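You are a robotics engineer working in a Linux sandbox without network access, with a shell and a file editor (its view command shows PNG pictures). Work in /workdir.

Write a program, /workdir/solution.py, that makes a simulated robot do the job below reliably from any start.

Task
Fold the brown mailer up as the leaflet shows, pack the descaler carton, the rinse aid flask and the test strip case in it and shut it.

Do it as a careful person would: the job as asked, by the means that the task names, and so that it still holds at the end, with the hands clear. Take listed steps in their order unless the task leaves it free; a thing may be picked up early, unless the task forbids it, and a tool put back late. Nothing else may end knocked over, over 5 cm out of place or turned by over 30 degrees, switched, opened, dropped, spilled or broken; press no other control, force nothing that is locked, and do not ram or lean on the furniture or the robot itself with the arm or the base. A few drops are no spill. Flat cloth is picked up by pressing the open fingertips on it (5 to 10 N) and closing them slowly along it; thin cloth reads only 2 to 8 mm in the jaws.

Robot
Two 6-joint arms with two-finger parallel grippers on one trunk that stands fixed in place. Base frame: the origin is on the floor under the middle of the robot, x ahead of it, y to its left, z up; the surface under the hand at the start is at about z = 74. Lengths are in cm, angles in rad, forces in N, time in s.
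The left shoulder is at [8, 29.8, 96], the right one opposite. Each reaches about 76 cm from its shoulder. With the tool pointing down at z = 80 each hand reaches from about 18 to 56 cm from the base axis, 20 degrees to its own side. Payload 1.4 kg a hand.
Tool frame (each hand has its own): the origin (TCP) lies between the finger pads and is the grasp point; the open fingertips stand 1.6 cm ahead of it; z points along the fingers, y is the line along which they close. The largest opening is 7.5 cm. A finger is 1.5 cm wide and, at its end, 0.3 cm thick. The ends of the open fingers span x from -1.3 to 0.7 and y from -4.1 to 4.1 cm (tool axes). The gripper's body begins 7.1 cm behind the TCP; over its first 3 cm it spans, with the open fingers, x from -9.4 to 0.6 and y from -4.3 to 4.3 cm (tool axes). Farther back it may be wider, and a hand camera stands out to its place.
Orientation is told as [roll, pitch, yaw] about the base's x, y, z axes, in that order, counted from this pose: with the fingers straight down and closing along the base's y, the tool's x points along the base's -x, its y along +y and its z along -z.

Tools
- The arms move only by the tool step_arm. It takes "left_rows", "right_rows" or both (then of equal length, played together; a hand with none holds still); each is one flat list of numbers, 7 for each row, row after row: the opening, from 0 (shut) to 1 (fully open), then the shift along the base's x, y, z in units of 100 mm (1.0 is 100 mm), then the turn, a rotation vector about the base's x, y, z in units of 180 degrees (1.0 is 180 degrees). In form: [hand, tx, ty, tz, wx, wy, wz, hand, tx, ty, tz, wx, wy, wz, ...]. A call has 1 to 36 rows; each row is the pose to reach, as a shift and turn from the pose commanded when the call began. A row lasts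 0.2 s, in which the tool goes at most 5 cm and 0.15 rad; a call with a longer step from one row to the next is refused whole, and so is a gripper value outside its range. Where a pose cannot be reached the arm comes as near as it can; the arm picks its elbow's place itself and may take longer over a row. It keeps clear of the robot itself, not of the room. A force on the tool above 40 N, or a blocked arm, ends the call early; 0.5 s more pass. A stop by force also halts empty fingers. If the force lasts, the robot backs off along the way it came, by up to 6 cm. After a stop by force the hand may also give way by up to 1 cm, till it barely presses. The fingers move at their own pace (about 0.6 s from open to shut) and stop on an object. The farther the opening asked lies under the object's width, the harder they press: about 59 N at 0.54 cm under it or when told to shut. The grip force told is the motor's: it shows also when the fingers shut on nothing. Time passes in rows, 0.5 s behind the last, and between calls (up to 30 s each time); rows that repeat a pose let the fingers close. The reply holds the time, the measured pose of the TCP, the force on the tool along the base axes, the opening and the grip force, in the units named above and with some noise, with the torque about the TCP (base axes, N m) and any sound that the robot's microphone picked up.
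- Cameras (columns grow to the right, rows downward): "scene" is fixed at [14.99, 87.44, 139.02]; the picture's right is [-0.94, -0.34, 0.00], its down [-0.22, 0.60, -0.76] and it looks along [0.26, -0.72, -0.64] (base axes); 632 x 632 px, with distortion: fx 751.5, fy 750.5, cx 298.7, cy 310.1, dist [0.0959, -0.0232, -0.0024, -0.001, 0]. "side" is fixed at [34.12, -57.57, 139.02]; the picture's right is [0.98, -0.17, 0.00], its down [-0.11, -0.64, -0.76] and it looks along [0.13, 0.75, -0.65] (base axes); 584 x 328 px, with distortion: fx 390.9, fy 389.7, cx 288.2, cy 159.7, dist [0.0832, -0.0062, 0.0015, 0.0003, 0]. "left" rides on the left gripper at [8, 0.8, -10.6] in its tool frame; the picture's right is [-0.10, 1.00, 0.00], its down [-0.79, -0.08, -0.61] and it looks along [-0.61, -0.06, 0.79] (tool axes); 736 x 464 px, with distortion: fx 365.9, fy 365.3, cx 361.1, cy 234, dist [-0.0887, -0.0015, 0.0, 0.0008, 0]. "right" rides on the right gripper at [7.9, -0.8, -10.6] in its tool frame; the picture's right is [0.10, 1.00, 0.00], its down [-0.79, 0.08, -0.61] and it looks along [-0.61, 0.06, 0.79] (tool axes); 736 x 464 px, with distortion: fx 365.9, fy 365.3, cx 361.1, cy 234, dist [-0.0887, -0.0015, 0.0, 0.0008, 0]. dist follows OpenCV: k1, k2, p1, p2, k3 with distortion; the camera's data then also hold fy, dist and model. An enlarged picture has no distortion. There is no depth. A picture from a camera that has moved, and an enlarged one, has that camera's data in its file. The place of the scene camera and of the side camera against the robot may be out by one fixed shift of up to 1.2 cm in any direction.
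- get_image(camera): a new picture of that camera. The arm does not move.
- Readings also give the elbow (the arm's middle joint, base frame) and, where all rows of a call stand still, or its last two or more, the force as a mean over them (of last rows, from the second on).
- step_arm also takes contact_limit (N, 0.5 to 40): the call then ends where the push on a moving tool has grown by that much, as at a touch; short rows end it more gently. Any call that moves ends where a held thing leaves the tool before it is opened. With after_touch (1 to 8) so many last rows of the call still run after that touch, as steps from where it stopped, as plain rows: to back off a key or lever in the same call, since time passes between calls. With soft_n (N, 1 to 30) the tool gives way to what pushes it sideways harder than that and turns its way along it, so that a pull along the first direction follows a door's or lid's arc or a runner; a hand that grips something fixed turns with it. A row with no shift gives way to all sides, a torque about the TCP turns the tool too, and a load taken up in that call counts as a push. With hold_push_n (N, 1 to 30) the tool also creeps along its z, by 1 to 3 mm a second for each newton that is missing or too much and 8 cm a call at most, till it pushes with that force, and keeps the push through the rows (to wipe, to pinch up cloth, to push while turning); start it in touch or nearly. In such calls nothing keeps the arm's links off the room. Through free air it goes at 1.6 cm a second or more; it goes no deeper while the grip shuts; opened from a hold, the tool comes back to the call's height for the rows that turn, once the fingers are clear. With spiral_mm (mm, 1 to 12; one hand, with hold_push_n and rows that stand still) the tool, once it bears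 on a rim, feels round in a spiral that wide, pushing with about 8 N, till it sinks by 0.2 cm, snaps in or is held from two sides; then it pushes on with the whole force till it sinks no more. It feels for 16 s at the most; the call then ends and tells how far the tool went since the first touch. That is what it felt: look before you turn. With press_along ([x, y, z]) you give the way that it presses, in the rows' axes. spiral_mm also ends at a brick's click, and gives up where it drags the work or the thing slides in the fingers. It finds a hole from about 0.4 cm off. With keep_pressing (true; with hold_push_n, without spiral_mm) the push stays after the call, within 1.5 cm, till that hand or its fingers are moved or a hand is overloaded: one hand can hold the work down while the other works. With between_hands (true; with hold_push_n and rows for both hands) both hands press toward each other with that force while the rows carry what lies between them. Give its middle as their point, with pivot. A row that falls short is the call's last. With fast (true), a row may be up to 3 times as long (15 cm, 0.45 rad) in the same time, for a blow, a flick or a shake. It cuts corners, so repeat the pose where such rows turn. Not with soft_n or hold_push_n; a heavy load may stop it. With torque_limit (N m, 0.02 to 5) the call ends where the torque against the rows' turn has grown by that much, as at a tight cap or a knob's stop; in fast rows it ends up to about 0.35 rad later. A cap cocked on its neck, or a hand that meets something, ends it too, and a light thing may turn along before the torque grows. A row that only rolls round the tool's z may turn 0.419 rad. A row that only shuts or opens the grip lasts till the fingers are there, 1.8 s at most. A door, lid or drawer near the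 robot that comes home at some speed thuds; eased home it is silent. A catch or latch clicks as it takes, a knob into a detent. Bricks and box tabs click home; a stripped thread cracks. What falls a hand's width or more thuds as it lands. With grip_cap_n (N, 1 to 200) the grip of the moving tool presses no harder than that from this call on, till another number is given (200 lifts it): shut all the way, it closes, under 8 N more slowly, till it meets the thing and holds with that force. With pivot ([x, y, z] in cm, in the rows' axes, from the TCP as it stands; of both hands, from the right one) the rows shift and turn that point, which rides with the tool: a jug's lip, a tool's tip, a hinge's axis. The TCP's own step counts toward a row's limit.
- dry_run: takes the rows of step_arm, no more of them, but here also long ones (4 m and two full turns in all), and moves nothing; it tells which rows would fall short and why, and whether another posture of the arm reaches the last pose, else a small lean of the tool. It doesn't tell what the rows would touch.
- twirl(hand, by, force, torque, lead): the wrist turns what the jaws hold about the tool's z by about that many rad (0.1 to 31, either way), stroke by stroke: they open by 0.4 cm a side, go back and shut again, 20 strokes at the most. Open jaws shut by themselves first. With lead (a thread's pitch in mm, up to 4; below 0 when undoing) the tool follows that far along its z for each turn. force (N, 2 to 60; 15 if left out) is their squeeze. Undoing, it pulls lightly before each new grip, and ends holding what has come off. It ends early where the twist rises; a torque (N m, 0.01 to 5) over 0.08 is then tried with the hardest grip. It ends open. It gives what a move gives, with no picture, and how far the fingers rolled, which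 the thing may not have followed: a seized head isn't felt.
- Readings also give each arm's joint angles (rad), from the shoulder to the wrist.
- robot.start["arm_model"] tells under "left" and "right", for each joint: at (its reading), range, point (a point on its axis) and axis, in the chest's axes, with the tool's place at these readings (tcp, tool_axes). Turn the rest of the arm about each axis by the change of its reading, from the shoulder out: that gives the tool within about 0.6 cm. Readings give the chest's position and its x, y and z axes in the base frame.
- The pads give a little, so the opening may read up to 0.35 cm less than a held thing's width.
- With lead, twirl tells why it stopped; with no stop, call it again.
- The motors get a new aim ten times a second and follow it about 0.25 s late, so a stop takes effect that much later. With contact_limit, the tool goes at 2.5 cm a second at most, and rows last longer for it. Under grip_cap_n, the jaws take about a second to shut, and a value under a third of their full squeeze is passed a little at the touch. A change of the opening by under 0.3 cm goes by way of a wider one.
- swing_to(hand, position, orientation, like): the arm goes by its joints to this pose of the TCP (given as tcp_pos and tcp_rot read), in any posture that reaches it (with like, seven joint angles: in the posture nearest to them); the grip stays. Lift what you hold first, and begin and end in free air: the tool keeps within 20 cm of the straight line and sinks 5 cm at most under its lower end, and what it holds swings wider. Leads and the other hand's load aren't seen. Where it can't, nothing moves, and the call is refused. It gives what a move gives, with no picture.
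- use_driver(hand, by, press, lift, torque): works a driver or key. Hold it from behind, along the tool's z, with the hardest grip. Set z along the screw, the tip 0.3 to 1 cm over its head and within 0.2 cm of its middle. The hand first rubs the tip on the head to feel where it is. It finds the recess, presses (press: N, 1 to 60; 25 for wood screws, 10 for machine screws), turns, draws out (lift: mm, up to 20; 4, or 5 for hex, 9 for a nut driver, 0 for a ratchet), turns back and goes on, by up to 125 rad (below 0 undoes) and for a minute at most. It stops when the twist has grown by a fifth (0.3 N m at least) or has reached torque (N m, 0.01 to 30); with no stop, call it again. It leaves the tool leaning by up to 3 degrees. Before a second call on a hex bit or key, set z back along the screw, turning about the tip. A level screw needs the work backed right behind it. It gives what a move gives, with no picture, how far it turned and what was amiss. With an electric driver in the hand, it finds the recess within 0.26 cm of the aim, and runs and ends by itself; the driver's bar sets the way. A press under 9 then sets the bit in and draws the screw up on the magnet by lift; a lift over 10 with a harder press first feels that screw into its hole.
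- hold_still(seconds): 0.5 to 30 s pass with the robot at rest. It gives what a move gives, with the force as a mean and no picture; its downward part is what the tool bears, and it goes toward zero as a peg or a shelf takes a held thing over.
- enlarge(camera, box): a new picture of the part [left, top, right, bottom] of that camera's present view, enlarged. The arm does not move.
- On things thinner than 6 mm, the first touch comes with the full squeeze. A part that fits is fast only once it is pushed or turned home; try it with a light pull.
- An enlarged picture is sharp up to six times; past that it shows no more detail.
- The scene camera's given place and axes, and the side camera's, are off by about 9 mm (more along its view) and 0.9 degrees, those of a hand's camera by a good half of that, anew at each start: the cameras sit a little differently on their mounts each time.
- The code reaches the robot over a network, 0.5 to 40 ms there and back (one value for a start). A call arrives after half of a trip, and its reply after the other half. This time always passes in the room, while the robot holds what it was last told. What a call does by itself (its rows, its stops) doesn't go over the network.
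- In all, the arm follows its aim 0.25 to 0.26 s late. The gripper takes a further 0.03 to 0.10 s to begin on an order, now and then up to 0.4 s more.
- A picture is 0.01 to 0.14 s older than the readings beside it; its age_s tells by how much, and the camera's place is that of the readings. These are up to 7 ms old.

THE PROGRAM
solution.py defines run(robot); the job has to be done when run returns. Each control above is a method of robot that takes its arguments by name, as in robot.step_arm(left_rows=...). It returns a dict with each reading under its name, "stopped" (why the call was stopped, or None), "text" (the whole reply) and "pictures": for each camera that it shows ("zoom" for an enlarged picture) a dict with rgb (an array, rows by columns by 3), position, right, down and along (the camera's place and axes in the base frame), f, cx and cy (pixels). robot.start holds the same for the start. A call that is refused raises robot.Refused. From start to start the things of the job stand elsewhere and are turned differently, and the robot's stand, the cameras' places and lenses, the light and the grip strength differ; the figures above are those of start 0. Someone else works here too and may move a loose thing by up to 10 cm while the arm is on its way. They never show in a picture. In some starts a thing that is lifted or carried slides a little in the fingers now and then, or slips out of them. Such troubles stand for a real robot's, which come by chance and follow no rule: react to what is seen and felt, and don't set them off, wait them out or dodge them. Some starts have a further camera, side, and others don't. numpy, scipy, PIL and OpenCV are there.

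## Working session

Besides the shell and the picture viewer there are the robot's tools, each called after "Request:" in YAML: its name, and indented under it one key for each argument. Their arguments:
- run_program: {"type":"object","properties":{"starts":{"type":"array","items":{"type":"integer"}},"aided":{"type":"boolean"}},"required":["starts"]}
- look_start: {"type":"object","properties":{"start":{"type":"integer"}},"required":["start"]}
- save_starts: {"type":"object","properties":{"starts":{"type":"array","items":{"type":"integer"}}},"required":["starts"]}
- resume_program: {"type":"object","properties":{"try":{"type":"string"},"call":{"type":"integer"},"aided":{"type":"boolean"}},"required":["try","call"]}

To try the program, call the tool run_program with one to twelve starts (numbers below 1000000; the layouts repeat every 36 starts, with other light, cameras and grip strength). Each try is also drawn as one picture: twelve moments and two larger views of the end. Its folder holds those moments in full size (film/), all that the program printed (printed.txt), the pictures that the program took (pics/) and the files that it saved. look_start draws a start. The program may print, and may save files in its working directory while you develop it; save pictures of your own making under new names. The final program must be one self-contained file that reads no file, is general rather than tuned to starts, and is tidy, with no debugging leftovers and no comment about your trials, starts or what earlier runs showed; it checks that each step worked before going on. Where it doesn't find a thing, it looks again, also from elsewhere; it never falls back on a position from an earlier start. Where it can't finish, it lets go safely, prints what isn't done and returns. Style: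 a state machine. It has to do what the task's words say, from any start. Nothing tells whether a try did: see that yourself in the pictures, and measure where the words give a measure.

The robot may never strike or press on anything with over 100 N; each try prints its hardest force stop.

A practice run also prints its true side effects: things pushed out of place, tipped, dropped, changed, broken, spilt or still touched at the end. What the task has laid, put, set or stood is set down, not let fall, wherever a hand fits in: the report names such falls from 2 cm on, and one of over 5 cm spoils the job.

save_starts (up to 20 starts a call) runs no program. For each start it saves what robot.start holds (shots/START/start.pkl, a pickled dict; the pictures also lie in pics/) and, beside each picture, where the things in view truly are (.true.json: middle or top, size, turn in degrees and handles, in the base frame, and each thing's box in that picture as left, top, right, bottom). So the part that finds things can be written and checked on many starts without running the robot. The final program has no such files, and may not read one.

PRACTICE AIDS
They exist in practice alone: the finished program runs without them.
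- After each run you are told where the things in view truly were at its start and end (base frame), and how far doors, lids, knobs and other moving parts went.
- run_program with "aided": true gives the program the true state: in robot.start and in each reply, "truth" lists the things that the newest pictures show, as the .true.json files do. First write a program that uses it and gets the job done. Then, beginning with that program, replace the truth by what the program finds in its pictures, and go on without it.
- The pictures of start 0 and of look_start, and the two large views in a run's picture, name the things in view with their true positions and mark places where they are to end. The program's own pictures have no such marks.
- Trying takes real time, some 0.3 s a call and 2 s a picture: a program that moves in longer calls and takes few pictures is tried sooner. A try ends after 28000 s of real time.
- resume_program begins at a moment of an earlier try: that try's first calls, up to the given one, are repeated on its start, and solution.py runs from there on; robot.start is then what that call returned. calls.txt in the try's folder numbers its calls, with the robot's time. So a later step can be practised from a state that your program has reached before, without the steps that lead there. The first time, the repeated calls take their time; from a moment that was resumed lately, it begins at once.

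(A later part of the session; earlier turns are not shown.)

Request:
run_program:
  starts: [106,107,108,109,110,111]
  aided: true

```text
start 106: the program ran to its end; ended at 948 s after 613 calls; force stops 0; side effects: none; picture: runs/082_start106/film.png
truly, at the start (base frame, cm): brown mailer middle [46.1, 8.2, 74.1], turned -106.0 degrees; descaler carton middle [38.4, -25.5, 74.9], turned 139.0 degrees; brown mailer inside top [46.5, 8.1, 74.3], turned -106.0 degrees; rinse aid flask middle [48.2, 39.4, 75.0], turned -174.0 degrees; test strip case middle [52.3, -17.1, 74.8], turned 112.0 degrees; brown mailer right inner wall middle [40.2, -11.7, 74.1], turned to 0.0 degrees (shut 90.0, open 0.0); brown mailer right wall top middle [41.3, -8.2, 74.1], turned to 0.0 degrees (shut 90.0, open 0.0); brown mailer right front ear middle [34.4, -0.7, 74.1], turned to -0.0 degrees (shut 90.0, open 0.0); brown mailer right outer wall middle [42.3, -4.5, 74.1], turned to -0.0 degrees (shut 90.0, open 0.0); brown mailer front wall middle [37.6, 10.7, 74.1], turned to 0.0 degrees (shut 90.0, open 0.0); brown mailer left front ear middle [41.1, 22.1, 74.1], turned to -0.0 degrees (shut 90.0, open 0.0); brown mailer right back ear middle [51.1, -5.6, 74.1], turned to 0.0 degrees (shut 90.0, open 0.0); brown mailer left outer wall middle [49.8, 21.0, 74.1], turned to -0.0 degrees (shut 90.0, open 0.0); brown mailer left wall top middle [50.9, 24.6, 74.1], turned to 0.0 degrees (shut 90.0, open 0.0); brown mailer back wall middle [54.6, 5.7, 74.1], turned to -0.0 degrees (shut 90.0, open 0.0); brown mailer right lid wing middle [59.7, -7.5, 74.1], turned to 0.0 degrees (shut 90.0, open 0.0)
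truly, at the end (base frame, cm): brown mailer middle [38.1, 8.4, 74.1], turned -9.0 degrees; descaler carton middle [38.1, 8.7, 76.8], turned -10.0 degrees; brown mailer inside top [38.2, 8.8, 74.3], turned -9.0 degrees; rinse aid flask middle [37.7, 8.7, 78.7], turned 171.0 degrees; test strip case middle [38.4, 8.6, 75.1], turned -10.0 degrees; brown mailer left wall top middle [28.7, 9.8, 81.1], turned to 84.0 degrees (shut 90.0, open 0.0); brown mailer left back ear middle [29.2, 12.9, 77.5], turned to 89.5 degrees (shut 90.0, open 0.0); brown mailer left lid wing middle [30.1, 10.1, 78.3], turned to 101.6 degrees (shut 90.0, open 0.0); brown mailer lid middle [38.2, 8.7, 80.8], turned to 94.0 degrees (shut 90.0, open 0.0); brown mailer left inner wall middle [29.1, 9.8, 77.7], turned to 95.4 degrees (shut 90.0, open 0.0); brown mailer back wall middle [38.9, 13.8, 77.6], turned to 88.5 degrees (shut 90.0, open 0.0); brown mailer left outer wall middle [28.4, 9.9, 77.6], turned to 89.6 degrees (shut 90.0, open 0.0); brown mailer left front ear middle [28.2, 6.6, 77.6], turned to 89.5 degrees (shut 90.0, open 0.0); brown mailer right wall top middle [47.5, 7.0, 81.1], turned to 84.3 degrees (shut 90.0, open 0.0); brown mailer tuck flap middle [37.4, 3.5, 77.5], turned to 85.3 degrees (shut 90.0, open 0.0); brown mailer front wall middle [37.3, 2.8, 77.6], turned to 86.3 degrees (shut 90.0, open 0.0)
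truly, parts that move: brown mailer right inner wall turns from 90 (shut) to 0 (open) degrees: 0 at the start, 0 to 111.5 on the way, 95.1 at the end; brown mailer right wall top turns from 90 (shut) to 0 (open) degrees: 0 at the start, -1.2 to 100.7 on the way, 84.3 at the end; brown mailer right front ear turns from 90 (shut) to 0 (open) degrees: -0 at the start, -23.6 to 154.8 on the way, 89.5 at the end; brown mailer right outer wall turns from 90 (shut) to 0 (open) degrees: -0 at the start, -6.8 to 90.4 on the way, 89.6 at the end; brown mailer front wall turns from 90 (shut) to 0 (open) degrees: 0 at the start, 0 to 145.1 on the way, 86.3 at the end; brown mailer left front ear turns from 90 (shut) to 0 (open) degrees: -0 at the start, -23.6 to 155.1 on the way, 89.5 at the end; brown mailer right back ear turns from 90 (shut) to 0 (open) degrees: 0 at the start, -26.7 to 149.7 on the way, 89.5 at the end; brown mailer left outer wall turns from 90 (shut) to 0 (open) degrees: -0 at the start, -2.7 to 90.4 on the way, 89.6 at the end
The mailer is packed and shut.
surve@0 shift.dc@55 shift.tsc@84 pry.f@109 pry.f@134 fold.f@157 carry@214 pry.rw@236 fold.rw@262 pry.lw@310 fold.lw@330 crank@382 twist.r@431 twist.l@511 pry.ri@586 roll.r@606 pry.li@660 roll.l@682 pack.tsc@742 pack.dc@774 pack.raf@804 carry@835 creas@856 tuck_@884 end t948

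start 107: the program ran to its end; ended at 141 s after 91 calls; force stops 0; side effects: none; picture: runs/082_start107/film.png
truly, at the start (base frame, cm): brown mailer middle [27.6, 7.9, 74.1], turned -88.0 degrees; descaler carton middle [33.0, -21.7, 74.9], turned 76.0 degrees; brown mailer inside top [28.0, 7.9, 74.3], turned -88.0 degrees; rinse aid flask middle [45.1, 38.7, 75.0], turned -64.0 degrees; test strip case middle [50.7, -20.2, 74.8], turned -170.0 degrees; brown mailer left back ear middle [35.8, 20.1, 74.1], turned to 0.0 degrees (shut 90.0, open 0.0); linen caddy middle [43.7, -48.5, 76.0], turned 0.0 degrees; brown mailer left outer wall middle [27.0, 21.2, 74.1], turned to -0.0 degrees (shut 90.0, open 0.0); brown mailer left lid wing middle [44.6, 19.8, 74.1], turned to 0.0 degrees (shut 90.0, open 0.0); brown mailer left wall top middle [26.9, 25.0, 74.1], turned to 0.0 degrees (shut 90.0, open 0.0); brown mailer back wall middle [36.4, 8.2, 74.1], turned to -0.0 degrees (shut 90.0, open 0.0); brown mailer left inner wall middle [26.7, 28.7, 74.1], turned to 0.0 degrees (shut 90.0, open 0.0); brown mailer lid middle [45.1, 8.6, 74.1], turned to -0.0 degrees (shut 90.0, open 0.0); brown mailer left front ear middle [18.4, 19.4, 74.1], turned to -0.0 degrees (shut 90.0, open 0.0); brown mailer front wall middle [18.7, 7.5, 74.1], turned to -0.0 degrees (shut 90.0, open 0.0); brown mailer tuck flap middle [53.4, 8.9, 74.1], turned to -0.0 degrees (shut 90.0, open 0.0)
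truly, at the end (base frame, cm): brown mailer middle [27.6, 7.9, 74.1], turned -88.0 degrees; descaler carton middle [24.5, -24.0, 74.9], turned 80.0 degrees; brown mailer inside top [28.0, 7.9, 74.3], turned -88.0 degrees; rinse aid flask middle [45.1, 38.7, 75.0], turned -64.0 degrees; test strip case middle [50.7, -20.2, 74.8], turned -170.0 degrees; brown mailer left wall top middle [26.9, 25.0, 74.1], turned to 0.0 degrees (shut 90.0, open 0.0); brown mailer left outer wall middle [27.0, 21.2, 74.1], turned to -0.0 degrees (shut 90.0, open 0.0); brown mailer left back ear middle [35.8, 20.1, 74.1], turned to 0.0 degrees (shut 90.0, open 0.0); brown mailer left inner wall middle [26.7, 28.7, 74.1], turned to 0.0 degrees (shut 90.0, open 0.0); brown mailer right inner wall middle [28.4, -12.9, 74.1], turned to 0.0 degrees (shut 90.0, open 0.0); brown mailer left front ear middle [18.4, 19.4, 74.1], turned to -0.0 degrees (shut 90.0, open 0.0); brown mailer left lid wing middle [44.6, 19.8, 74.1], turned to 0.0 degrees (shut 90.0, open 0.0); brown mailer right wall top middle [28.2, -9.2, 74.1], turned to 0.0 degrees (shut 90.0, open 0.0); brown mailer back wall middle [36.4, 8.2, 74.1], turned to -0.0 degrees (shut 90.0, open 0.0); brown mailer right outer wall middle [28.1, -5.4, 74.1], turned to -0.0 degrees (shut 90.0, open 0.0); brown mailer front wall middle [18.7, 7.5, 74.1], turned to -0.0 degrees (shut 90.0, open 0.0)
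truly, parts that move: brown mailer left back ear turns from 90 (shut) to 0 (open) degrees: 0 at the start, 0 to 0 on the way, 0 at the end; brown mailer left outer wall turns from 90 (shut) to 0 (open) degrees: -0 at the start, -0 to -0 on the way, -0 at the end; brown mailer left lid wing turns from 90 (shut) to 0 (open) degrees: 0 at the start, 0 to 0 on the way, 0 at the end; brown mailer left wall top turns from 90 (shut) to 0 (open) degrees: 0 at the start, 0 to 0 on the way, 0 at the end; brown mailer back wall turns from 90 (shut) to 0 (open) degrees: -0 at the start, -0 to -0 on the way, -0 at the end; brown mailer left inner wall turns from 90 (shut) to 0 (open) degrees: 0 at the start, 0 to 0 on the way, 0 at the end; brown mailer lid turns from 90 (shut) to 0 (open) degrees: -0 at the start, -0 to -0 on the way, -0 at the end; brown mailer left front ear turns from 90 (shut) to 0 (open) degrees: -0 at the start, -0 to -0 on the way, -0 at the end
shift descaler carton: the descaler carton lies elsewhere now
shift descaler carton: the descaler carton lies elsewhere now
shift descaler carton: an arm fell short
shift descaler carton: the descaler carton is not in the jaws
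shift descaler carton: an arm fell short
Not done: the step "shift descaler carton" keeps failing. Not packed: test strip case, descaler carton, rinse aid flask. The mailer is not shut.
surve@0 shift.dc@58 ! shift.dc@72 ! shift.dc@84 ! shift.dc@108 ! shift.dc@127 ! end t141

start 108: the program ran to its end; ended at 976 s after 634 calls; force stops 0; side effects: none; picture: runs/082_start108/film.png
truly, at the start (base frame, cm): brown mailer middle [40.9, 17.5, 74.1], turned 122.0 degrees; descaler carton middle [32.3, -14.8, 74.9], turned 130.0 degrees; brown mailer inside top [40.5, 17.3, 74.3], turned 122.0 degrees; rinse aid flask middle [35.6, 48.7, 75.0], turned -142.0 degrees; test strip case middle [57.8, -12.6, 74.8], turned -137.0 degrees; brown mailer left lid wing middle [32.0, -1.3, 74.1], turned to 0.0 degrees (shut 90.0, open 0.0); brown mailer tuck flap middle [18.9, 3.8, 74.1], turned to -0.0 degrees (shut 90.0, open 0.0); brown mailer lid middle [26.0, 8.2, 74.1], turned to -0.0 degrees (shut 90.0, open 0.0); brown mailer right back ear middle [27.2, 23.0, 74.1], turned to 0.0 degrees (shut 90.0, open 0.0); brown mailer right wall top middle [31.8, 32.0, 74.1], turned to 0.0 degrees (shut 90.0, open 0.0); brown mailer right outer wall middle [33.8, 28.8, 74.1], turned to -0.0 degrees (shut 90.0, open 0.0); brown mailer right inner wall middle [29.8, 35.1, 74.1], turned to 0.0 degrees (shut 90.0, open 0.0); brown mailer left back ear middle [39.8, 2.8, 74.1], turned to 0.0 degrees (shut 90.0, open 0.0); brown mailer right lid wing middle [20.0, 17.7, 74.1], turned to 0.0 degrees (shut 90.0, open 0.0); brown mailer back wall middle [33.4, 12.8, 74.1], turned to -0.0 degrees (shut 90.0, open 0.0); brown mailer right front ear middle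 [41.9, 32.2, 74.1], turned to -0.0 degrees (shut 90.0, open 0.0)
truly, at the end (base frame, cm): brown mailer middle [38.2, 9.5, 74.1], turned -12.0 degrees; descaler carton middle [38.6, 12.4, 76.8], turned 168.0 degrees; brown mailer inside top [38.2, 9.9, 74.3], turned -12.0 degrees; rinse aid flask middle [37.8, 13.1, 78.7], turned 168.0 degrees; test strip case middle [38.3, 10.1, 75.1], turned -13.0 degrees; brown mailer left wall top middle [28.8, 11.5, 81.1], turned to 83.0 degrees (shut 90.0, open 0.0); brown mailer left back ear middle [29.6, 14.8, 77.7], turned to 89.4 degrees (shut 90.0, open 0.0); brown mailer left lid wing middle [30.4, 12.3, 78.3], turned to 101.6 degrees (shut 90.0, open 0.0); brown mailer lid middle [38.4, 10.4, 80.8], turned to 99.5 degrees (shut 90.0, open 0.0); brown mailer left inner wall middle [29.2, 11.4, 77.7], turned to 96.3 degrees (shut 90.0, open 0.0); brown mailer left outer wall middle [28.5, 11.6, 77.6], turned to 89.6 degrees (shut 90.0, open 0.0); brown mailer back wall middle [39.4, 15.2, 77.6], turned to 83.0 degrees (shut 90.0, open 0.0); brown mailer left front ear middle [28.1, 8.2, 77.7], turned to 89.4 degrees (shut 90.0, open 0.0); brown mailer tuck flap middle [37.2, 4.9, 77.5], turned to 79.2 degrees (shut 90.0, open 0.0); brown mailer right wall top middle [47.5, 7.5, 81.1], turned to 81.7 degrees (shut 90.0, open 0.0); brown mailer front wall middle [36.9, 3.9, 77.6], turned to 84.2 degrees (shut 90.0, open 0.0)
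truly, parts that move: brown mailer left lid wing turns from 90 (shut) to 0 (open) degrees: 0 at the start, 0 to 172 on the way, 101.6 at the end; brown mailer tuck flap turns from 90 (shut) to 0 (open) degrees: -0 at the start, -0 to 114.6 on the way, 79.2 at the end; brown mailer lid turns from 90 (shut) to 0 (open) degrees: -0 at the start, -135 to 99.5 on the way, 99.5 at the end; brown mailer right back ear turns from 90 (shut) to 0 (open) degrees: 0 at the start, -25.6 to 150 on the way, 89.5 at the end; brown mailer right wall top turns from 90 (shut) to 0 (open) degrees: 0 at the start, -1.3 to 99 on the way, 81.7 at the end; brown mailer right outer wall turns from 90 (shut) to 0 (open) degrees: -0 at the start, -3.4 to 90.4 on the way, 89.6 at the end; brown mailer right inner wall turns from 90 (shut) to 0 (open) degrees: 0 at the start, 0 to 111.2 on the way, 97.7 at the end; brown mailer left back ear turns from 90 (shut) to 0 (open) degrees: 0 at the start, -25.6 to 149.5 on the way, 89.4 at the end
The mailer is packed and shut.
surve@0 shift.dc@60 shift.tsc@90 pry.f@114 fold.f@134 carry@194 carry@221 pry.rw@238 fold.rw@259 pry.lw@311 fold.lw@336 crank@389 carry@434 twist.r@451 twist.l@531 pry.ri@607 roll.r@628 pry.li@682 roll.l@703 pack.tsc@755 pack.dc@783 pack.raf@816 carry@847 creas@881 tuck_@912 end t976

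start 109: the program ran to its end; ended at 976 s after 600 calls; force stops 0; side effects: none; picture: runs/082_start109/film.png
truly, at the start (base frame, cm): brown mailer middle [30.0, -0.6, 74.1], turned -74.0 degrees; descaler carton middle [26.3, -23.9, 74.9], turned -179.0 degrees; brown mailer inside top [30.3, -0.5, 74.3], turned -74.0 degrees; rinse aid flask middle [34.7, 37.6, 75.0], turned 48.0 degrees; test strip case middle [48.7, -32.1, 74.8], turned -3.0 degrees; brown mailer left outer wall middle [26.2, 12.2, 74.1], turned to -0.0 degrees (shut 90.0, open 0.0); brown mailer left back ear middle [35.0, 13.3, 74.1], turned to 0.0 degrees (shut 90.0, open 0.0); brown mailer left wall top middle [25.2, 15.8, 74.1], turned to 0.0 degrees (shut 90.0, open 0.0); brown mailer left inner wall middle [24.2, 19.4, 74.1], turned to 0.0 degrees (shut 90.0, open 0.0); brown mailer right front ear middle [24.9, -14.4, 74.1], turned to -0.0 degrees (shut 90.0, open 0.0); brown mailer right wall top middle [34.7, -17.0, 74.1], turned to 0.0 degrees (shut 90.0, open 0.0); brown mailer right outer wall middle [33.7, -13.4, 74.1], turned to -0.0 degrees (shut 90.0, open 0.0); brown mailer left front ear middle [18.3, 8.4, 74.1], turned to -0.0 degrees (shut 90.0, open 0.0); brown mailer left lid wing middle [43.6, 15.1, 74.1], turned to 0.0 degrees (shut 90.0, open 0.0); brown mailer right inner wall middle [35.8, -20.6, 74.1], turned to 0.0 degrees (shut 90.0, open 0.0); brown mailer back wall middle [38.5, 1.9, 74.1], turned to -0.0 degrees (shut 90.0, open 0.0)
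truly, at the end (base frame, cm): brown mailer middle [38.9, 0.7, 74.2], turned -85.0 degrees; descaler carton middle [31.4, -31.4, 74.9], turned -180.0 degrees; brown mailer inside top [39.3, 0.8, 74.3], turned -85.0 degrees; rinse aid flask middle [34.7, 37.6, 75.0], turned 48.0 degrees; test strip case middle [48.7, -32.1, 74.8], turned -3.0 degrees; brown mailer right wall top middle [39.7, -8.8, 81.1], turned to 85.6 degrees (shut 90.0, open 0.0); brown mailer left inner wall middle [37.1, 21.3, 75.0], turned to 14.7 degrees (shut 90.0, open 0.0); brown mailer right front ear middle [36.5, -9.0, 77.6], turned to 89.5 degrees (shut 90.0, open 0.0); brown mailer left front ear middle [34.9, 9.9, 77.6], turned to 90.0 degrees (shut 90.0, open 0.0); brown mailer left wall top middle [37.4, 17.7, 74.2], turned to -0.3 degrees (shut 90.0, open 0.0); brown mailer right outer wall middle [39.7, -9.1, 77.6], turned to 89.6 degrees (shut 90.0, open 0.0); brown mailer right inner wall middle [39.6, -8.4, 77.7], turned to 93.8 degrees (shut 90.0, open 0.0); brown mailer left lid wing middle [48.5, 9.7, 84.3], turned to 102.5 degrees (shut 90.0, open 0.0); brown mailer left back ear middle [41.1, 10.5, 77.5], turned to 88.3 degrees (shut 90.0, open 0.0); brown mailer left outer wall middle [37.7, 14.0, 74.2], turned to 0.0 degrees (shut 90.0, open 0.0); brown mailer right back ear middle [42.7, -8.5, 77.5], turned to 89.5 degrees (shut 90.0, open 0.0)
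truly, parts that move: brown mailer left outer wall turns from 90 (shut) to 0 (open) degrees: -0 at the start, -1 to 1 on the way, 0 at the end; brown mailer left back ear turns from 90 (shut) to 0 (open) degrees: 0 at the start, -21.9 to 149.3 on the way, 88.3 at the end; brown mailer left wall top turns from 90 (shut) to 0 (open) degrees: 0 at the start, -1.1 to 0.2 on the way, -0.3 at the end; brown mailer left inner wall turns from 90 (shut) to 0 (open) degrees: 0 at the start, 0 to 36.9 on the way, 14.7 at the end; brown mailer right front ear turns from 90 (shut) to 0 (open) degrees: -0 at the start, -27 to 154.3 on the way, 89.5 at the end; brown mailer right wall top turns from 90 (shut) to 0 (open) degrees: 0 at the start, -1.1 to 100.5 on the way, 85.6 at the end; brown mailer right outer wall turns from 90 (shut) to 0 (open) degrees: -0 at the start, -1.4 to 90.4 on the way, 89.6 at the end; brown mailer left front ear turns from 90 (shut) to 0 (open) degrees: -0 at the start, -27 to 155.1 on the way, 90 at the end
roll left: the left wall is not in the jaws
roll left: the left wall is not in the jaws
roll left: the left wall is not in the jaws
roll left: the left wall is not in the jaws
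roll left: the left wall is not in the jaws
Not done: the step "roll left" keeps failing. Not packed: test strip case, descaler carton, rinse aid flask. The mailer is not shut.
surve@0 shift.dc@58 pry.lw@84 fold.lw@110 carry@167 pry.rw@185 fold.rw@208 fold.lw@258 crank@304 carry@354 pry.f@374 fold.f@397 twist.r@454 twist.l@531 pry.ri@612 roll.r@631 pry.li@687 roll.l@710 ! roll.l@762 ! roll.l@819 ! roll.l@870 ! roll.l@922 ! end t976

start 110: the program ran to its end; ended at 1046 s after 674 calls; force stops 1, the hardest at 40 N; side effects: none; picture: runs/082_start110/film.png
truly, at the start (base frame, cm): brown mailer middle [36.7, 19.4, 74.1], turned -73.0 degrees; descaler carton middle [29.2, -22.4, 74.9], turned -132.0 degrees; brown mailer inside top [37.0, 19.5, 74.3], turned -73.0 degrees; rinse aid flask middle [43.4, 39.6, 75.0], turned 20.0 degrees; test strip case middle [28.2, -8.0, 74.8], turned 64.0 degrees; brown mailer right front ear middle [31.9, 5.4, 74.1], turned to -0.0 degrees (shut 90.0, open 0.0); brown mailer right wall top middle [41.7, 3.1, 74.1], turned to 0.0 degrees (shut 90.0, open 0.0); brown mailer right outer wall middle [40.6, 6.7, 74.1], turned to -0.0 degrees (shut 90.0, open 0.0); brown mailer right inner wall middle [42.8, -0.5, 74.1], turned to 0.0 degrees (shut 90.0, open 0.0); brown mailer front wall middle [28.2, 16.8, 74.1], turned to 0.0 degrees (shut 90.0, open 0.0); brown mailer left front ear middle [24.8, 28.2, 74.1], turned to -0.0 degrees (shut 90.0, open 0.0); brown mailer left outer wall middle [32.7, 32.1, 74.1], turned to -0.0 degrees (shut 90.0, open 0.0); brown mailer left wall top middle [31.6, 35.7, 74.1], turned to 0.0 degrees (shut 90.0, open 0.0); brown mailer left inner wall middle [30.5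, 39.3, 74.1], turned to 0.0 degrees (shut 90.0, open 0.0); brown mailer left back ear middle [41.5, 33.3, 74.1], turned to 0.0 degrees (shut 90.0, open 0.0); brown mailer right back ear middle [48.5, 10.6, 74.1], turned to 0.0 degrees (shut 90.0, open 0.0)
truly, at the end (base frame, cm): brown mailer middle [38.9, 7.8, 74.1], turned -9.0 degrees; descaler carton middle [38.5, 7.3, 76.8], turned 171.0 degrees; brown mailer inside top [39.0, 8.2, 74.3], turned -9.0 degrees; rinse aid flask middle [39.0, 7.3, 78.7], turned -9.0 degrees; brown mailer left wall top middle [29.5, 9.3, 81.1], turned to 84.0 degrees (shut 90.0, open 0.0); brown mailer left back ear middle [30.1, 12.5, 77.6], turned to 89.4 degrees (shut 90.0, open 0.0); brown mailer left lid wing middle [31.0, 9.9, 78.3], turned to 101.6 degrees (shut 90.0, open 0.0); brown mailer lid middle [39.0, 8.5, 80.8], turned to 97.3 degrees (shut 90.0, open 0.0); brown mailer left inner wall middle [29.9, 9.2, 77.7], turned to 95.4 degrees (shut 90.0, open 0.0); brown mailer left outer wall middle [29.2, 9.3, 77.6], turned to 89.6 degrees (shut 90.0, open 0.0); brown mailer back wall middle [39.8, 13.4, 77.6], turned to 85.2 degrees (shut 90.0, open 0.0); brown mailer left front ear middle [29.0, 5.9, 77.7], turned to 89.5 degrees (shut 90.0, open 0.0); brown mailer tuck flap middle [38.1, 3.0, 77.5], turned to 81.6 degrees (shut 90.0, open 0.0); brown mailer right wall top middle [48.3, 6.2, 81.1], turned to 83.7 degrees (shut 90.0, open 0.0); brown mailer front wall middle [38.0, 2.0, 77.5], turned to 83.0 degrees (shut 90.0, open 0.0); brown mailer right lid wing middle [47.3, 7.3, 78.3], turned to 96.8 degrees (shut 90.0, open 0.0)
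truly, parts that move: brown mailer right front ear turns from 90 (shut) to 0 (open) degrees: -0 at the start, -23 to 155.2 on the way, 89.4 at the end; brown mailer right wall top turns from 90 (shut) to 0 (open) degrees: 0 at the start, -0.9 to 99.2 on the way, 83.7 at the end; brown mailer right outer wall turns from 90 (shut) to 0 (open) degrees: -0 at the start, -2.5 to 90.4 on the way, 89.6 at the end; brown mailer right inner wall turns from 90 (shut) to 0 (open) degrees: 0 at the start, 0 to 111.9 on the way, 95.7 at the end; brown mailer front wall turns from 90 (shut) to 0 (open) degrees: 0 at the start, 0 to 144.9 on the way, 83 at the end; brown mailer left front ear turns from 90 (shut) to 0 (open) degrees: -0 at the start, -23 to 154.9 on the way, 89.5 at the end; brown mailer left outer wall turns from 90 (shut) to 0 (open) degrees: -0 at the start, -1.1 to 90.4 on the way, 89.6 at the end; brown mailer left wall top turns from 90 (shut) to 0 (open) degrees: 0 at the start, -1.1 to 99.3 on the way, 84 at the end
pry front: an arm was stopped
The mailer is packed and shut.
surve@0 shift.tsc@73 shift.dc@104 shift.raf@135 pry.f@158 pry.f@182 pry.f@204 ! pry.f@224 fold.f@250 carry@303 pry.rw@326 fold.rw@348 pry.lw@398 fold.lw@419 crank@469 carry@514 twist.r@531 twist.l@604 pry.ri@676 roll.r@695 pry.li@750 roll.l@770 pack.tsc@830 pack.dc@871 pack.raf@901 carry@929 creas@954 tuck_@980 end t1046

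start 111: the program ran to its end; ended at 1019 s after 680 calls; force stops 0; side effects: none; picture: runs/082_start111/film.png
truly, at the start (base frame, cm): brown mailer middle [36.5, 4.5, 74.1], turned -19.0 degrees; descaler carton middle [37.1, -23.5, 74.9], turned 20.0 degrees; brown mailer inside top [36.6, 4.9, 74.3], turned -19.0 degrees; rinse aid flask middle [23.1, 27.3, 75.0], turned 118.0 degrees; test strip case middle [50.5, -18.8, 74.8], turned 56.0 degrees; brown mailer left back ear middle [28.0, 16.5, 74.1], turned to 0.0 degrees (shut 90.0, open 0.0); brown mailer left outer wall middle [23.9, 8.7, 74.1], turned to -0.0 degrees (shut 90.0, open 0.0); brown mailer back wall middle [39.3, 12.9, 74.1], turned to -0.0 degrees (shut 90.0, open 0.0); brown mailer front wall middle [33.7, -3.9, 74.1], turned to 0.0 degrees (shut 90.0, open 0.0); brown mailer left lid wing middle [31.4, 24.7, 74.1], turned to 0.0 degrees (shut 90.0, open 0.0); brown mailer left wall top middle [20.3, 9.9, 74.1], turned to -0.0 degrees (shut 90.0, open 0.0); brown mailer lid middle [42.1, 21.2, 74.1], turned to -0.0 degrees (shut 90.0, open 0.0); brown mailer left inner wall middle [16.8, 11.1, 74.1], turned to -0.0 degrees (shut 90.0, open 0.0); brown mailer right front ear middle [45.0, -7.5, 74.1], turned to -0.0 degrees (shut 90.0, open 0.0); brown mailer left front ear middle [22.5, 0.0, 74.1], turned to -0.0 degrees (shut 90.0, open 0.0); brown mailer right back ear middle [50.6, 9.0, 74.1], turned to 0.0 degrees (shut 90.0, open 0.0)
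truly, at the end (base frame, cm): brown mailer middle [40.1, 7.3, 74.1], turned -8.0 degrees; descaler carton middle [40.6, 7.7, 76.8], turned 171.0 degrees; brown mailer inside top [40.1, 7.7, 74.3], turned -8.0 degrees; rinse aid flask middle [39.5, 8.2, 78.7], turned 172.0 degrees; brown mailer tuck flap middle [39.3, 2.3, 79.5], turned to 94.6 degrees (shut 90.0, open 0.0); brown mailer lid middle [40.1, 7.6, 81.8], turned to 82.1 degrees (shut 90.0, open 0.0); brown mailer front wall middle [39.2, 1.7, 77.6], turned to 84.8 degrees (shut 90.0, open 0.0); brown mailer left wall top middle [30.6, 8.7, 81.1], turned to 82.9 degrees (shut 90.0, open 0.0); brown mailer left lid wing middle [31.9, 8.5, 79.4], turned to 101.4 degrees (shut 90.0, open 0.0); brown mailer left front ear middle [30.2, 5.4, 77.7], turned to 89.5 degrees (shut 90.0, open 0.0); brown mailer left inner wall middle [31.0, 8.7, 77.7], turned to 96.5 degrees (shut 90.0, open 0.0); brown mailer left outer wall middle [30.3, 8.8, 77.6], turned to 89.6 degrees (shut 90.0, open 0.0); brown mailer right wall top middle [49.5, 5.9, 81.1], turned to 84.7 degrees (shut 90.0, open 0.0); brown mailer right lid wing middle [48.4, 6.0, 79.3], turned to 95.4 degrees (shut 90.0, open 0.0); brown mailer right front ear middle [49.0, 2.7, 77.7], turned to 89.5 degrees (shut 90.0, open 0.0); brown mailer left back ear middle [31.1, 11.7, 77.5], turned to 89.5 degrees (shut 90.0, open 0.0)
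truly, parts that move: brown mailer left back ear turns from 90 (shut) to 0 (open) degrees: 0 at the start, -27.9 to 149.7 on the way, 89.5 at the end; brown mailer left outer wall turns from 90 (shut) to 0 (open) degrees: -0 at the start, -6 to 90.4 on the way, 89.6 at the end; brown mailer back wall turns from 90 (shut) to 0 (open) degrees: -0 at the start, -0.1 to 147.2 on the way, 89.3 at the end; brown mailer front wall turns from 90 (shut) to 0 (open) degrees: 0 at the start, 0 to 143.5 on the way, 84.8 at the end; brown mailer left lid wing turns from 90 (shut) to 0 (open) degrees: 0 at the start, 0 to 172 on the way, 101.4 at the end; brown mailer left wall top turns from 90 (shut) to 0 (open) degrees: -0 at the start, -1.3 to 99.4 on the way, 82.9 at the end; brown mailer lid turns from 90 (shut) to 0 (open) degrees: -0 at the start, -137.4 to 85.8 on the way, 82.1 at the end; brown mailer left inner wall turns from 90 (shut) to 0 (open) degrees: -0 at the start, -0 to 111.6 on the way, 96.5 at the end
shift test strip case: an arm was stopped
tuck_in: the pinch on the lid does not hold
tuck_in: the pinch on the lid does not hold
inspect: the mailer is not seen clearly
inspect: the mailer is not seen clearly
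inspect: the mailer is not seen clearly
The mailer is packed and shut.
surve@0 shift.raf@61 shift.dc@87 shift.tsc@109 ! shift.tsc@131 pry.f@154 fold.f@180 carry@238 pry.rw@260 fold.rw@282 pry.lw@331 fold.lw@352 crank@403 carry@450 twist.r@466 twist.l@543 pry.ri@617 roll.r@636 pry.li@693 roll.l@714 pack.tsc@773 pack.dc@807 pack.raf@839 carry@868 creas@889 tuck_@916 ! tuck_@953 ! ! ! ! end t1018
```

```bash
cd /workdir; W=230 dev/show 082_start107 55 141
```

```text
== 082_start107
33 t 58 item test strip case 50.3 -19.2 -170 true [50.7, -20.2, 74.8]
33 t 58 item descaler carton 32.5 -20.8 78 true [33.0, -21.7, 74.9]
33 t 58 item rinse aid flask 43.6 40.3 -58 true [45.1, 38.7, 75.0]
33 t 58 offsets [-1.65 0.27 0.2 3.23 -1.33 -1.14] [1.24 -0.15 0.46 0.24 1.39 -0.99] mounts [0.37 -0.36 -0.45 0.13 0.53 -0.11] [-0.49 0.26 0.21 -0.31 -0.42 -0.1 ]
33 t 58 mailer (26.7 8.3 -87) items {'test': '50.3 -19.2 -170', 'desc': '32.5 -20.8 78', 'rins': '43.6 40.3 -58'} flat [31.5 0 74 ]
33 t 58 shift [-0.9 0.36 0 ] yaw 1.2 true items {'test': ([50.7, -20.2, 74.8], -170.0), 'desc': ([33.0, -21.7, 74.9], 76.0), 'rins': ([45.1, 38.7, 75.0], -64.0)}
36 t 58 look inspect:70 (26.8 8.2 -87)
36 t 58 off (0.11 0.14 1.1)
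36 t 58 STATE shift descaler carton
39 t 66 SETBACK
44 t 72 look inspect:70 (26.9 8.3 -87)
44 t 72 off (-0.04 0.20 1.4)
44 t 72 STATE shift descaler carton
47 t 79 SETBACK
52 t 84 look inspect:70 (26.8 8.3 -87)
52 t 84 off (-0.08 0.14 1.4)
52 t 84 STATE shift descaler carton
56 t 95 pick>over_item:380 l e[0.2 -0.4 -0.1] F[-6 -2 0] w7.48
58 t 96 ** left hand out of reach, approached as far as the arm can: row 3 (row 3: the arm would meet the robot's body; short by 0.8 cm and 0.017 rad)
59 t 97 pick>over_item:380 l e[-0.1 0 -0.1] F[2 1 0] w7.48
59 t 97 SETBACK
60 t 100 recover>back_off:52 l e[-0.5 -0.3 -0.2] F[-5 -2 -1] w7.48
65 t 108 look inspect:70 (26.8 8.3 -87)
65 t 108 off (-0.07 0.12 1.3)
65 t 108 STATE shift descaler carton
68 t 114 pick>over_item:380 r e[0 -0.1 0 ] F[-1 0 2] w7.49
70 t 116 pick>over_item:380 r e[0 0 -1.2] F[-3 -2 14] w7.47
71 t 117 settle>settle:380 r e[0 0 -1] F[-3 0 10] w7.48
72 t 118 settle>settle:380 r e[-0.1 0.1 -0.7] F[-3 -1 7] w7.49
74 t 120 settle>settle:380 r e[-0.2 0 -0.5] F[-5 -2 9] w7.48
74 t 120 settle r e[-0.2 0 -0.5] F[-5 -2 9] w7.48
75 t 122 shift>pick:380 r e[-0.6 -0.6 -1.2] F[-4 0 16] w3.95 | carton[24.4, -24.0, 74.9] y80 t1
75 t 122 SETBACK
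76 t 124 recover>set_down:50 r e[0.4 -0.5 0.3] F[0 -1 -1] w4.86
80 t 127 look inspect:70 (26.9 8.3 -87)
80 t 127 off (-0.04 0.21 1.3)
80 t 127 item descaler carton 24.4 -24.0 82 true [24.5, -24.0, 74.9]
80 t 127 STATE shift descaler carton
83 t 133 pick>over_item:380 r e[-0.4 0 0.1] F[0 -1 2] w7.46
85 t 134 ** right hand out of reach, approached as far as the arm can: row 5 (row 5: the arm would meet the robot's body; short by 0.8 cm and 0.017 rad)
86 t 135 pick>over_item:380 r e[-0.1 0 0 ] F[0 0 0] w7.46
86 t 135 SETBACK
87 t 138 recover>back_off:52 r e[0.3 -0.3 0.3] F[0 0 -2] w7.46
91 t 141 look inspect:70 (26.9 8.3 -87)
91 t 141 off (0.01 0.24 1.3)
91 t 141 item descaler carton 24.5 -23.8 84 true [24.5, -24.0, 74.9]
91 t 141 END surve@0 shift.dc@58 ! shift.dc@72 ! shift.dc@84 ! shift.dc@108 ! shift.dc@127 !
```

```bash
cd /workdir; W=230 dev/show 082_start109 684 820
```

```text
== 082_start109
435 t 687 look inspect:70 (39.1 1.0 -86) F87 B88 L-80 lfe85 lbe89 lw103 rfe92 rbe85 rw89 ro89 rt81 ri95
435 t 687 off (0.21 0.07 -1.0) lfe-5 lbe3 rbe-5 ri-3
435 t 687 STATE pry left inner
439 t 691 look begin>approach:212 (38.3 1.4 -87) F87 B89 L-81 lfe85 lbe89 lw103 rfe92 rbe85 rw89 ro89 rt81 ri95
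439 t 691 off (-0.29 -0.74 -2.1) lfe-5 rbe-5 ri-3
444 t 697 settle l e[-0.1 0.2 0.1] F[1 3 -1] w7.51
445 t 699 pry:214 l e[0.2 0.4 0.3] F[4 -1 20] w7.49
446 t 700 pry:216 l e[0.3 0.4 0.3] F[0 -3 19] w6.24 | mailer[39.5, 2.1, 74.2] y-85 t0
447 t 704 pry:217 l e[0 0.3 0.2] F[-1 -2 20] w6.21 | li37
448 t 707 pry>let_go:218 l e[0.3 -0.3 -0.1] F[2 3 -1] w7.51 | li12
452 t 710 look inspect:70 (39.1 1.2 -86) F87 B88 L-80 lfe85 lbe89 lw103 li10 rfe92 rbe85 rw88 ro89 rt81 ri95
452 t 710 off (0.33 0.04 -1.0) lfe-5 lbe3 rbe-5 ri-3
452 t 710 STATE roll left
456 t 714 look begin>approach:286 (39.1 1.1 -86) F85 B88 L-80 lfe85 lbe89 lw103 li10 rfe92 rbe85 rw89 ro88 rt81 ri95
456 t 714 off (0.46 -0.01 -1.1) lfe-5 lbe3 rbe-5 ri-3
461 t 720 settle r e[0 -0.3 -0.1] F[1 0 -0] w2.96
462 t 721 hold>shut_on:286 r e[0 -0.2 -0.1] F[1 -2 -1] w0.85
463 t 722 roll>hold:286 r e[0 0 0.2] F[1 -2 9] w0.85
467 t 725 look begin>approach:291 (38.4 2.2 -87) F85 B88 L-82 lfe85 lbe89 lw105 li11 rfe92 rbe85 rw88 ro88 rt81 ri95
467 t 725 off (-0.46 -0.60 -1.6) lfe-5 lbe3 rbe-5 ri-4
468 t 727 settle l e[0 -0.1 -0.1] F[0 1 2] w0.01
469 t 728 roll:293 l e[-0.7 0.3 -0.2] F[-3 2 -1] w0.01
471 t 737 roll:294 l e[0.5 1 1.4] F[1 1 4] w3.01 | lfe79 li15
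472 t 738 roll:297 l e[0.6 0.8 1.7] F[1 1 13] w3.13 | lfe69
473 t 744 wait 6
474 t 747 roll:299 l e[-0.7 -0.5 -0.2] F[-2 -1 1] w3.20 | F91 lfe88
475 t 748 roll>lock:300 l e[-0.5 -0.3 0 ] F[-2 -1 5] w0.41 | lbe89
475 t 748 SETBACK
476 t 751 recover>back_off:52 l e[-0.2 -0.2 0.1] F[-1 0 -2] w2.43 | lfe86
477 t 755 recover>back_off:52 r e[0 -0.5 0.4] F[0 1 -1] w2.82 | rt82 mailer[39.4, 1.7, 74.1] y-85 t0
482 t 762 look inspect:70 (39.0 0.9 -86) F91 B89 L-80 lfe84 lbe90 lw104 li11 rfe91 rbe84 rw88 ro89 rt81 ri95
482 t 762 off (0.39 0.14 -1.2) li-4 rbe-5 BAD
482 t 762 STATE roll left
486 t 767 look begin>approach:286 (39.1 0.9 -86) F89 B88 L-80 lfe85 lbe90 lw103 li11 rfe91 rbe84 rw89 ro88 rt81 ri95
486 t 767 off (0.44 0.21 -1.3) li-4 rbe-6 BAD
491 t 773 settle r e[0 0.1 0.2] F[1 -1 -1] w2.98
492 t 774 hold>shut_on:286 r e[0 0.1 0.1] F[-1 0 -0] w0.88 | mailer[39.5, 2.0, 74.2] y-85 t0
493 t 775 roll>hold:286 r e[-0.1 0.3 0.3] F[-2 1 5] w0.88
497 t 778 look begin>approach:291 (38.1 2.2 -87) F89 B89 L-81 lfe85 lbe90 lw103 li12 rfe91 rbe84 rw88 ro88 rt81 ri95
497 t 778 off (-0.76 -0.69 -1.8) li-3 rbe-6 ri-3
501 t 783 settle l e[0 0.1 0 ] F[0 1 -1] w0.00
502 t 785 roll:293 l e[-0.6 0.2 -0.3] F[-1 2 -1] w0.00
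504 t 793 roll:294 l e[0.4 1 1.3] F[1 1 4] w3.05 | lfe76
505 t 794 roll:297 l e[0.7 0.8 1.6] F[0 2 12] w3.11 | lfe64
506 t 801 wait 6
507 t 803 roll:299 l e[-0.7 -0.2 -0.1] F[-1 -1 1] w3.23 | lfe84
508 t 804 roll>lock:300 l e[-0.8 -0.2 0 ] F[0 1 4] w0.38 | lfe89
508 t 804 SETBACK
509 t 808 recover>back_off:52 l e[-0.2 -0.3 0.1] F[0 1 -1] w2.40
510 t 812 recover>back_off:52 r e[0 -0.4 0 ] F[0 1 -2] w2.92 | mailer[39.3, 1.6, 74.1] y-85 t0
515 t 819 look inspect:70 (38.9 0.8 -86) F91 B89 L-80 lfe84 lbe91 lw104 li11 rfe91 rbe83 rw88 ro89 rt80 ri94
515 t 819 off (0.36 0.13 -1.4) lfe-5 li-4 rbe-6 BAD
515 t 819 STATE roll left
```

```bash
cd /workdir; W=230 dev/show 082_start111 912 1020
```

```text
== 082_start111
590 t 912 crease_tuck:437 l e[-0.5 -0.7 -0.4] F[3 1 0] w0.20 | L-70 K65 mailer[39.0, 5.2, 74.4] y-10 t1 carton[39.6, 5.8, 77.1] y169 t1 flask[38.5, 6.3, 79.0] y171 t1
591 t 914 crease_tuck>let_go:438 l e[-0.6 0.2 -0.2] F[-1 -1 -2] w3.00 | K63 mailer[39.0, 5.0, 74.1] y-11 t0 carton[39.6, 5.5, 76.8] y168 t0 flask[38.5, 6.0, 78.7] y170 t0
595 t 916 look inspect:70 (38.6 5.1 -10) F87 B88 L-72 K63 lfe84 lbe87 lw102 lo91 lt80 li96 rfe90 rbe86 rw96 ro89 rt76 ri97
595 t 916 off (-0.12 -0.34 0.9) lfe-5 lbe-3 lt-3 rbe-3 rt-8
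595 t 916 STATE tuck_in
599 t 919 look begin>approach:443 (39.0 5.3 -9) F86 B87 L-70 K63 lfe84 lbe87 lw102 lo90 lt80 li97 rfe88 rbe87 rw97 ro90 rt77 ri97
599 t 919 off (0.22 -0.10 1.7) lfe-5 lbe-3 lt-3 rt-7
602 t 923 settle r e[-0.1 0 -0.1] F[-2 -1 0] w3.05
603 t 924 hold>shut_on:443 r e[0 -0.1 -0.2] F[0 -2 0] w0.87 | mailer[39.2, 4.9, 74.2] y-10 t0 carton[39.8, 5.4, 76.8] y169 t0
604 t 925 tuck_in>hold:443 r e[0 0 0.1] F[0 -2 6] w0.87
608 t 930 look begin_at_lid>approach:444 (38.8 5.3 -9) F86 B87 L-70 K63 lfe84 lbe87 lw102 lo90 lt80 li97 rfe88 rbe87 rw97 ro91 rt77 ri97
608 t 930 off (-0.22 -0.10 1.3) lfe-5 lbe-3 lt-3 rt-7
611 t 934 settle l e[-0.1 0 -0.1] F[2 2 -1] w5.32
612 t 935 tuck_in>follow:447 l e[0.2 0.1 -0.1] F[3 3 -1] w5.62 | L-57 K76
613 t 936 tuck_in>follow:447 l e[0.2 0.1 0 ] F[2 3 0] w6.12 | L-44 K91
614 t 938 tuck_in>follow:447 l e[0 -0.1 0.2] F[2 2 0] w6.22 | L-35 K106
615 t 939 tuck_in>follow:447 l e[0.1 0 0.2] F[-1 1 5] w6.21 | L-28 K115
616 t 941 tuck_in:450 l e[0.1 0 0.3] F[-1 2 3] w6.10
616 t 941 SETBACK
617 t 943 recover>back_off:52 l e[-0.1 0.1 -0.1] F[0 -1 -2] w7.50 | L-46 K67
618 t 946 recover>back_off:52 r e[-0.4 0 0.5] F[-1 -1 -2] w2.90
623 t 953 look inspect:70 (38.8 5.1 -10) F86 B88 L-54 K69 lfe83 lbe85 lw101 lo91 lt80 li97 rfe88 rbe87 rw96 ro89 rt77 ri97
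623 t 953 off (-0.07 -0.16 0.3) lfe-6 lbe-5 lt-3 rt-7
623 t 953 STATE tuck_in
627 t 956 look begin>approach:443 (39.1 5.3 -9) F86 B87 L-53 K68 lfe83 lbe85 lw101 lo90 lt80 li97 rfe87 rbe86 rw97 ro90 rt77 ri98
627 t 956 off (0.20 0.10 1.4) lfe-6 lbe-5 lt-3 rfe-3 rbe-3 rt-7 ri2
631 t 961 settle r e[0 0 -0.1] F[0 -1 1] w2.95
632 t 962 hold>shut_on:443 r e[0 0 -0.1] F[-2 -1 1] w0.85 | flask[38.7, 5.8, 78.7] y171 t0
633 t 963 tuck_in>hold:443 r e[0 0.2 0.1] F[-3 -2 6] w0.85
637 t 968 look begin_at_lid>approach:444 (38.6 5.2 -8) F86 B87 L-54 K69 lfe83 lbe85 lw101 lo90 lt80 li97 rfe87 rbe86 rw97 ro91 rt77 ri98
637 t 968 off (-0.47 -0.17 2.3) lfe-6 lbe-5 lt-3 rfe-3 rbe-3 rt-8
639 t 971 settle l e[0 -0.1 0.1] F[0 0 1] w4.99
640 t 972 tuck_in>follow:447 l e[0.1 0.1 -0.1] F[2 3 -0] w5.42 | L-44 K76
641 t 974 tuck_in>follow:447 l e[0.1 -0.1 0 ] F[3 3 0] w5.80 | L-36 K90
642 t 974 tuck_in>follow:447 l e[0.2 0.1 0.1] F[3 3 2] w5.85 | L-28 K104
643 t 976 tuck_in>follow:447 l e[0.2 0 0.2] F[1 1 5] w5.53 | L-24 K113
644 t 977 tuck_in:450 l e[0.2 0.1 0 ] F[1 2 3] w4.62 | K115
645 t 980 tuck_in>let_go:453 r e[0.3 0.1 0.8] F[3 2 -2] w2.98
647 t 983 tuck_in>follow:456 l e[0.2 0.2 -0.3] F[0 1 2] w4.55 | B89 L-10 mailer[39.2, 4.5, 74.1] y-10 t0 carton[39.8, 5.1, 76.8] y169 t0
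648 t 985 tuck_in>follow:456 l e[0.2 0.4 -0.5] F[-2 0 5] w3.89 | L11
649 t 986 tuck_in>follow:456 l e[0.2 0.7 -0.3] F[-4 0 7] w3.83 | L30
650 t 988 tuck_in>follow:456 l e[0.1 -0.1 0.2] F[-3 1 3] w3.84 | L50 mailer[39.5, 5.9, 74.1] y-9 t0 carton[40.1, 6.4, 76.8] y170 t0 flask[39.0, 6.9, 78.7] y171 t0
651 t 989 tuck_in>follow:456 l e[-0.1 -0.7 0.3] F[-2 3 1] w2.94 | L70 mailer[40.0, 7.1, 74.1] y-8 t0 carton[40.5, 7.5, 76.8] y171 t0 flask[39.3, 8.0, 78.7] y172 t0
652 t 990 tuck_in>follow:456 l e[-0.1 -0.3 0.3] F[-3 2 2] w2.72 | L86 K112 carton[40.5, 7.8, 76.8] y171 t0 flask[39.4, 8.3, 78.7] y172 t0
652 t 990 SETBACK
653 t 992 recover>back_off:52 l e[-0.1 0.2 0.5] F[0 1 -0] w4.74 | L82 K95 lt83
656 t 992 look inspect:70 FAILED (38.6 5.2 -8) F86 B87 K66 lfe83 lbe85 lw101 lo90 lt80 li97 rfe87 rbe86 rw97 ro91 rt77 ri98
656 t 992 off (-0.92 -2.74 0.3) L-81 K-29 lfe-6 lbe-5 lt-3 rfe-3 rbe-3 rt-8 ri3 BAD
660 t 996 look inspect:73 FAILED (38.6 5.2 -8) F86 B87 K66 lfe83 lbe85 lw101 lo90 lt80 li97 rfe87 rbe86 rw97 ro91 rt77 ri98
660 t 996 off (-0.92 -2.74 0.3) L-81 K-29 lfe-6 lbe-5 lt-3 rfe-3 rbe-3 rt-8 ri3 BAD
660 t 996 SETBACK
664 t1000 look inspect:70 FAILED (38.6 5.2 -8) F86 B87 K66 lfe83 lbe85 lw101 lo90 lt80 li97 rfe87 rbe86 rw97 ro91 rt77 ri98
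664 t1000 off (-0.92 -2.74 0.3) L-81 K-29 lfe-6 lbe-5 lt-3 rfe-3 rbe-3 rt-8 ri3 BAD
668 t1005 look inspect:73 FAILED (38.6 5.2 -8) F86 B87 K66 lfe83 lbe85 lw101 lo90 lt80 li97 rfe87 rbe86 rw97 ro91 rt77 ri98
668 t1005 off (-0.92 -2.74 0.3) L-81 K-29 lfe-6 lbe-5 lt-3 rfe-3 rbe-3 rt-8 ri3 BAD
668 t1005 SETBACK
672 t1008 look inspect:70 FAILED (38.6 5.2 -8) F86 B87 K66 lfe83 lbe85 lw101 lo90 lt80 li97 rfe87 rbe86 rw97 ro91 rt77 ri98
672 t1008 off (-0.92 -2.74 0.3) L-81 K-29 lfe-6 lbe-5 lt-3 rfe-3 rbe-3 rt-8 ri3 BAD
676 t1014 look inspect:73 FAILED (38.6 5.2 -8) F86 B87 K66 lfe83 lbe85 lw101 lo90 lt80 li97 rfe87 rbe86 rw97 ro91 rt77 ri98
676 t1014 off (-0.92 -2.74 0.3) L-81 K-29 lfe-6 lbe-5 lt-3 rfe-3 rbe-3 rt-8 ri3 BAD
676 t1014 SETBACK
680 t1018 look inspect:70 (39.9 7.8 -7) F85 B88 L96 K80 lfe83 lbe85 lw101 lo88 lt80 li97 rfe86 rbe86 rw97 ro90 rt77 ri98
680 t1018 off (0.00 0.01 0.6) L14 K-14 lfe-7 lbe-5 lt-3 rfe-3 rbe-3 rt-8 ri3 BAD
680 t1018 END surve@0 shift.raf@61 shift.dc@87 shift.tsc@109 ! shift.tsc@131 pry.f@154 fold.f@180 carry@238 pry.rw@260 fold.rw@282 pry.lw@331 fold.lw@352 crank@403 carry@450 twist.r@466 twist.l@543 pry.ri@617 roll.r@636 pry.li@693
```

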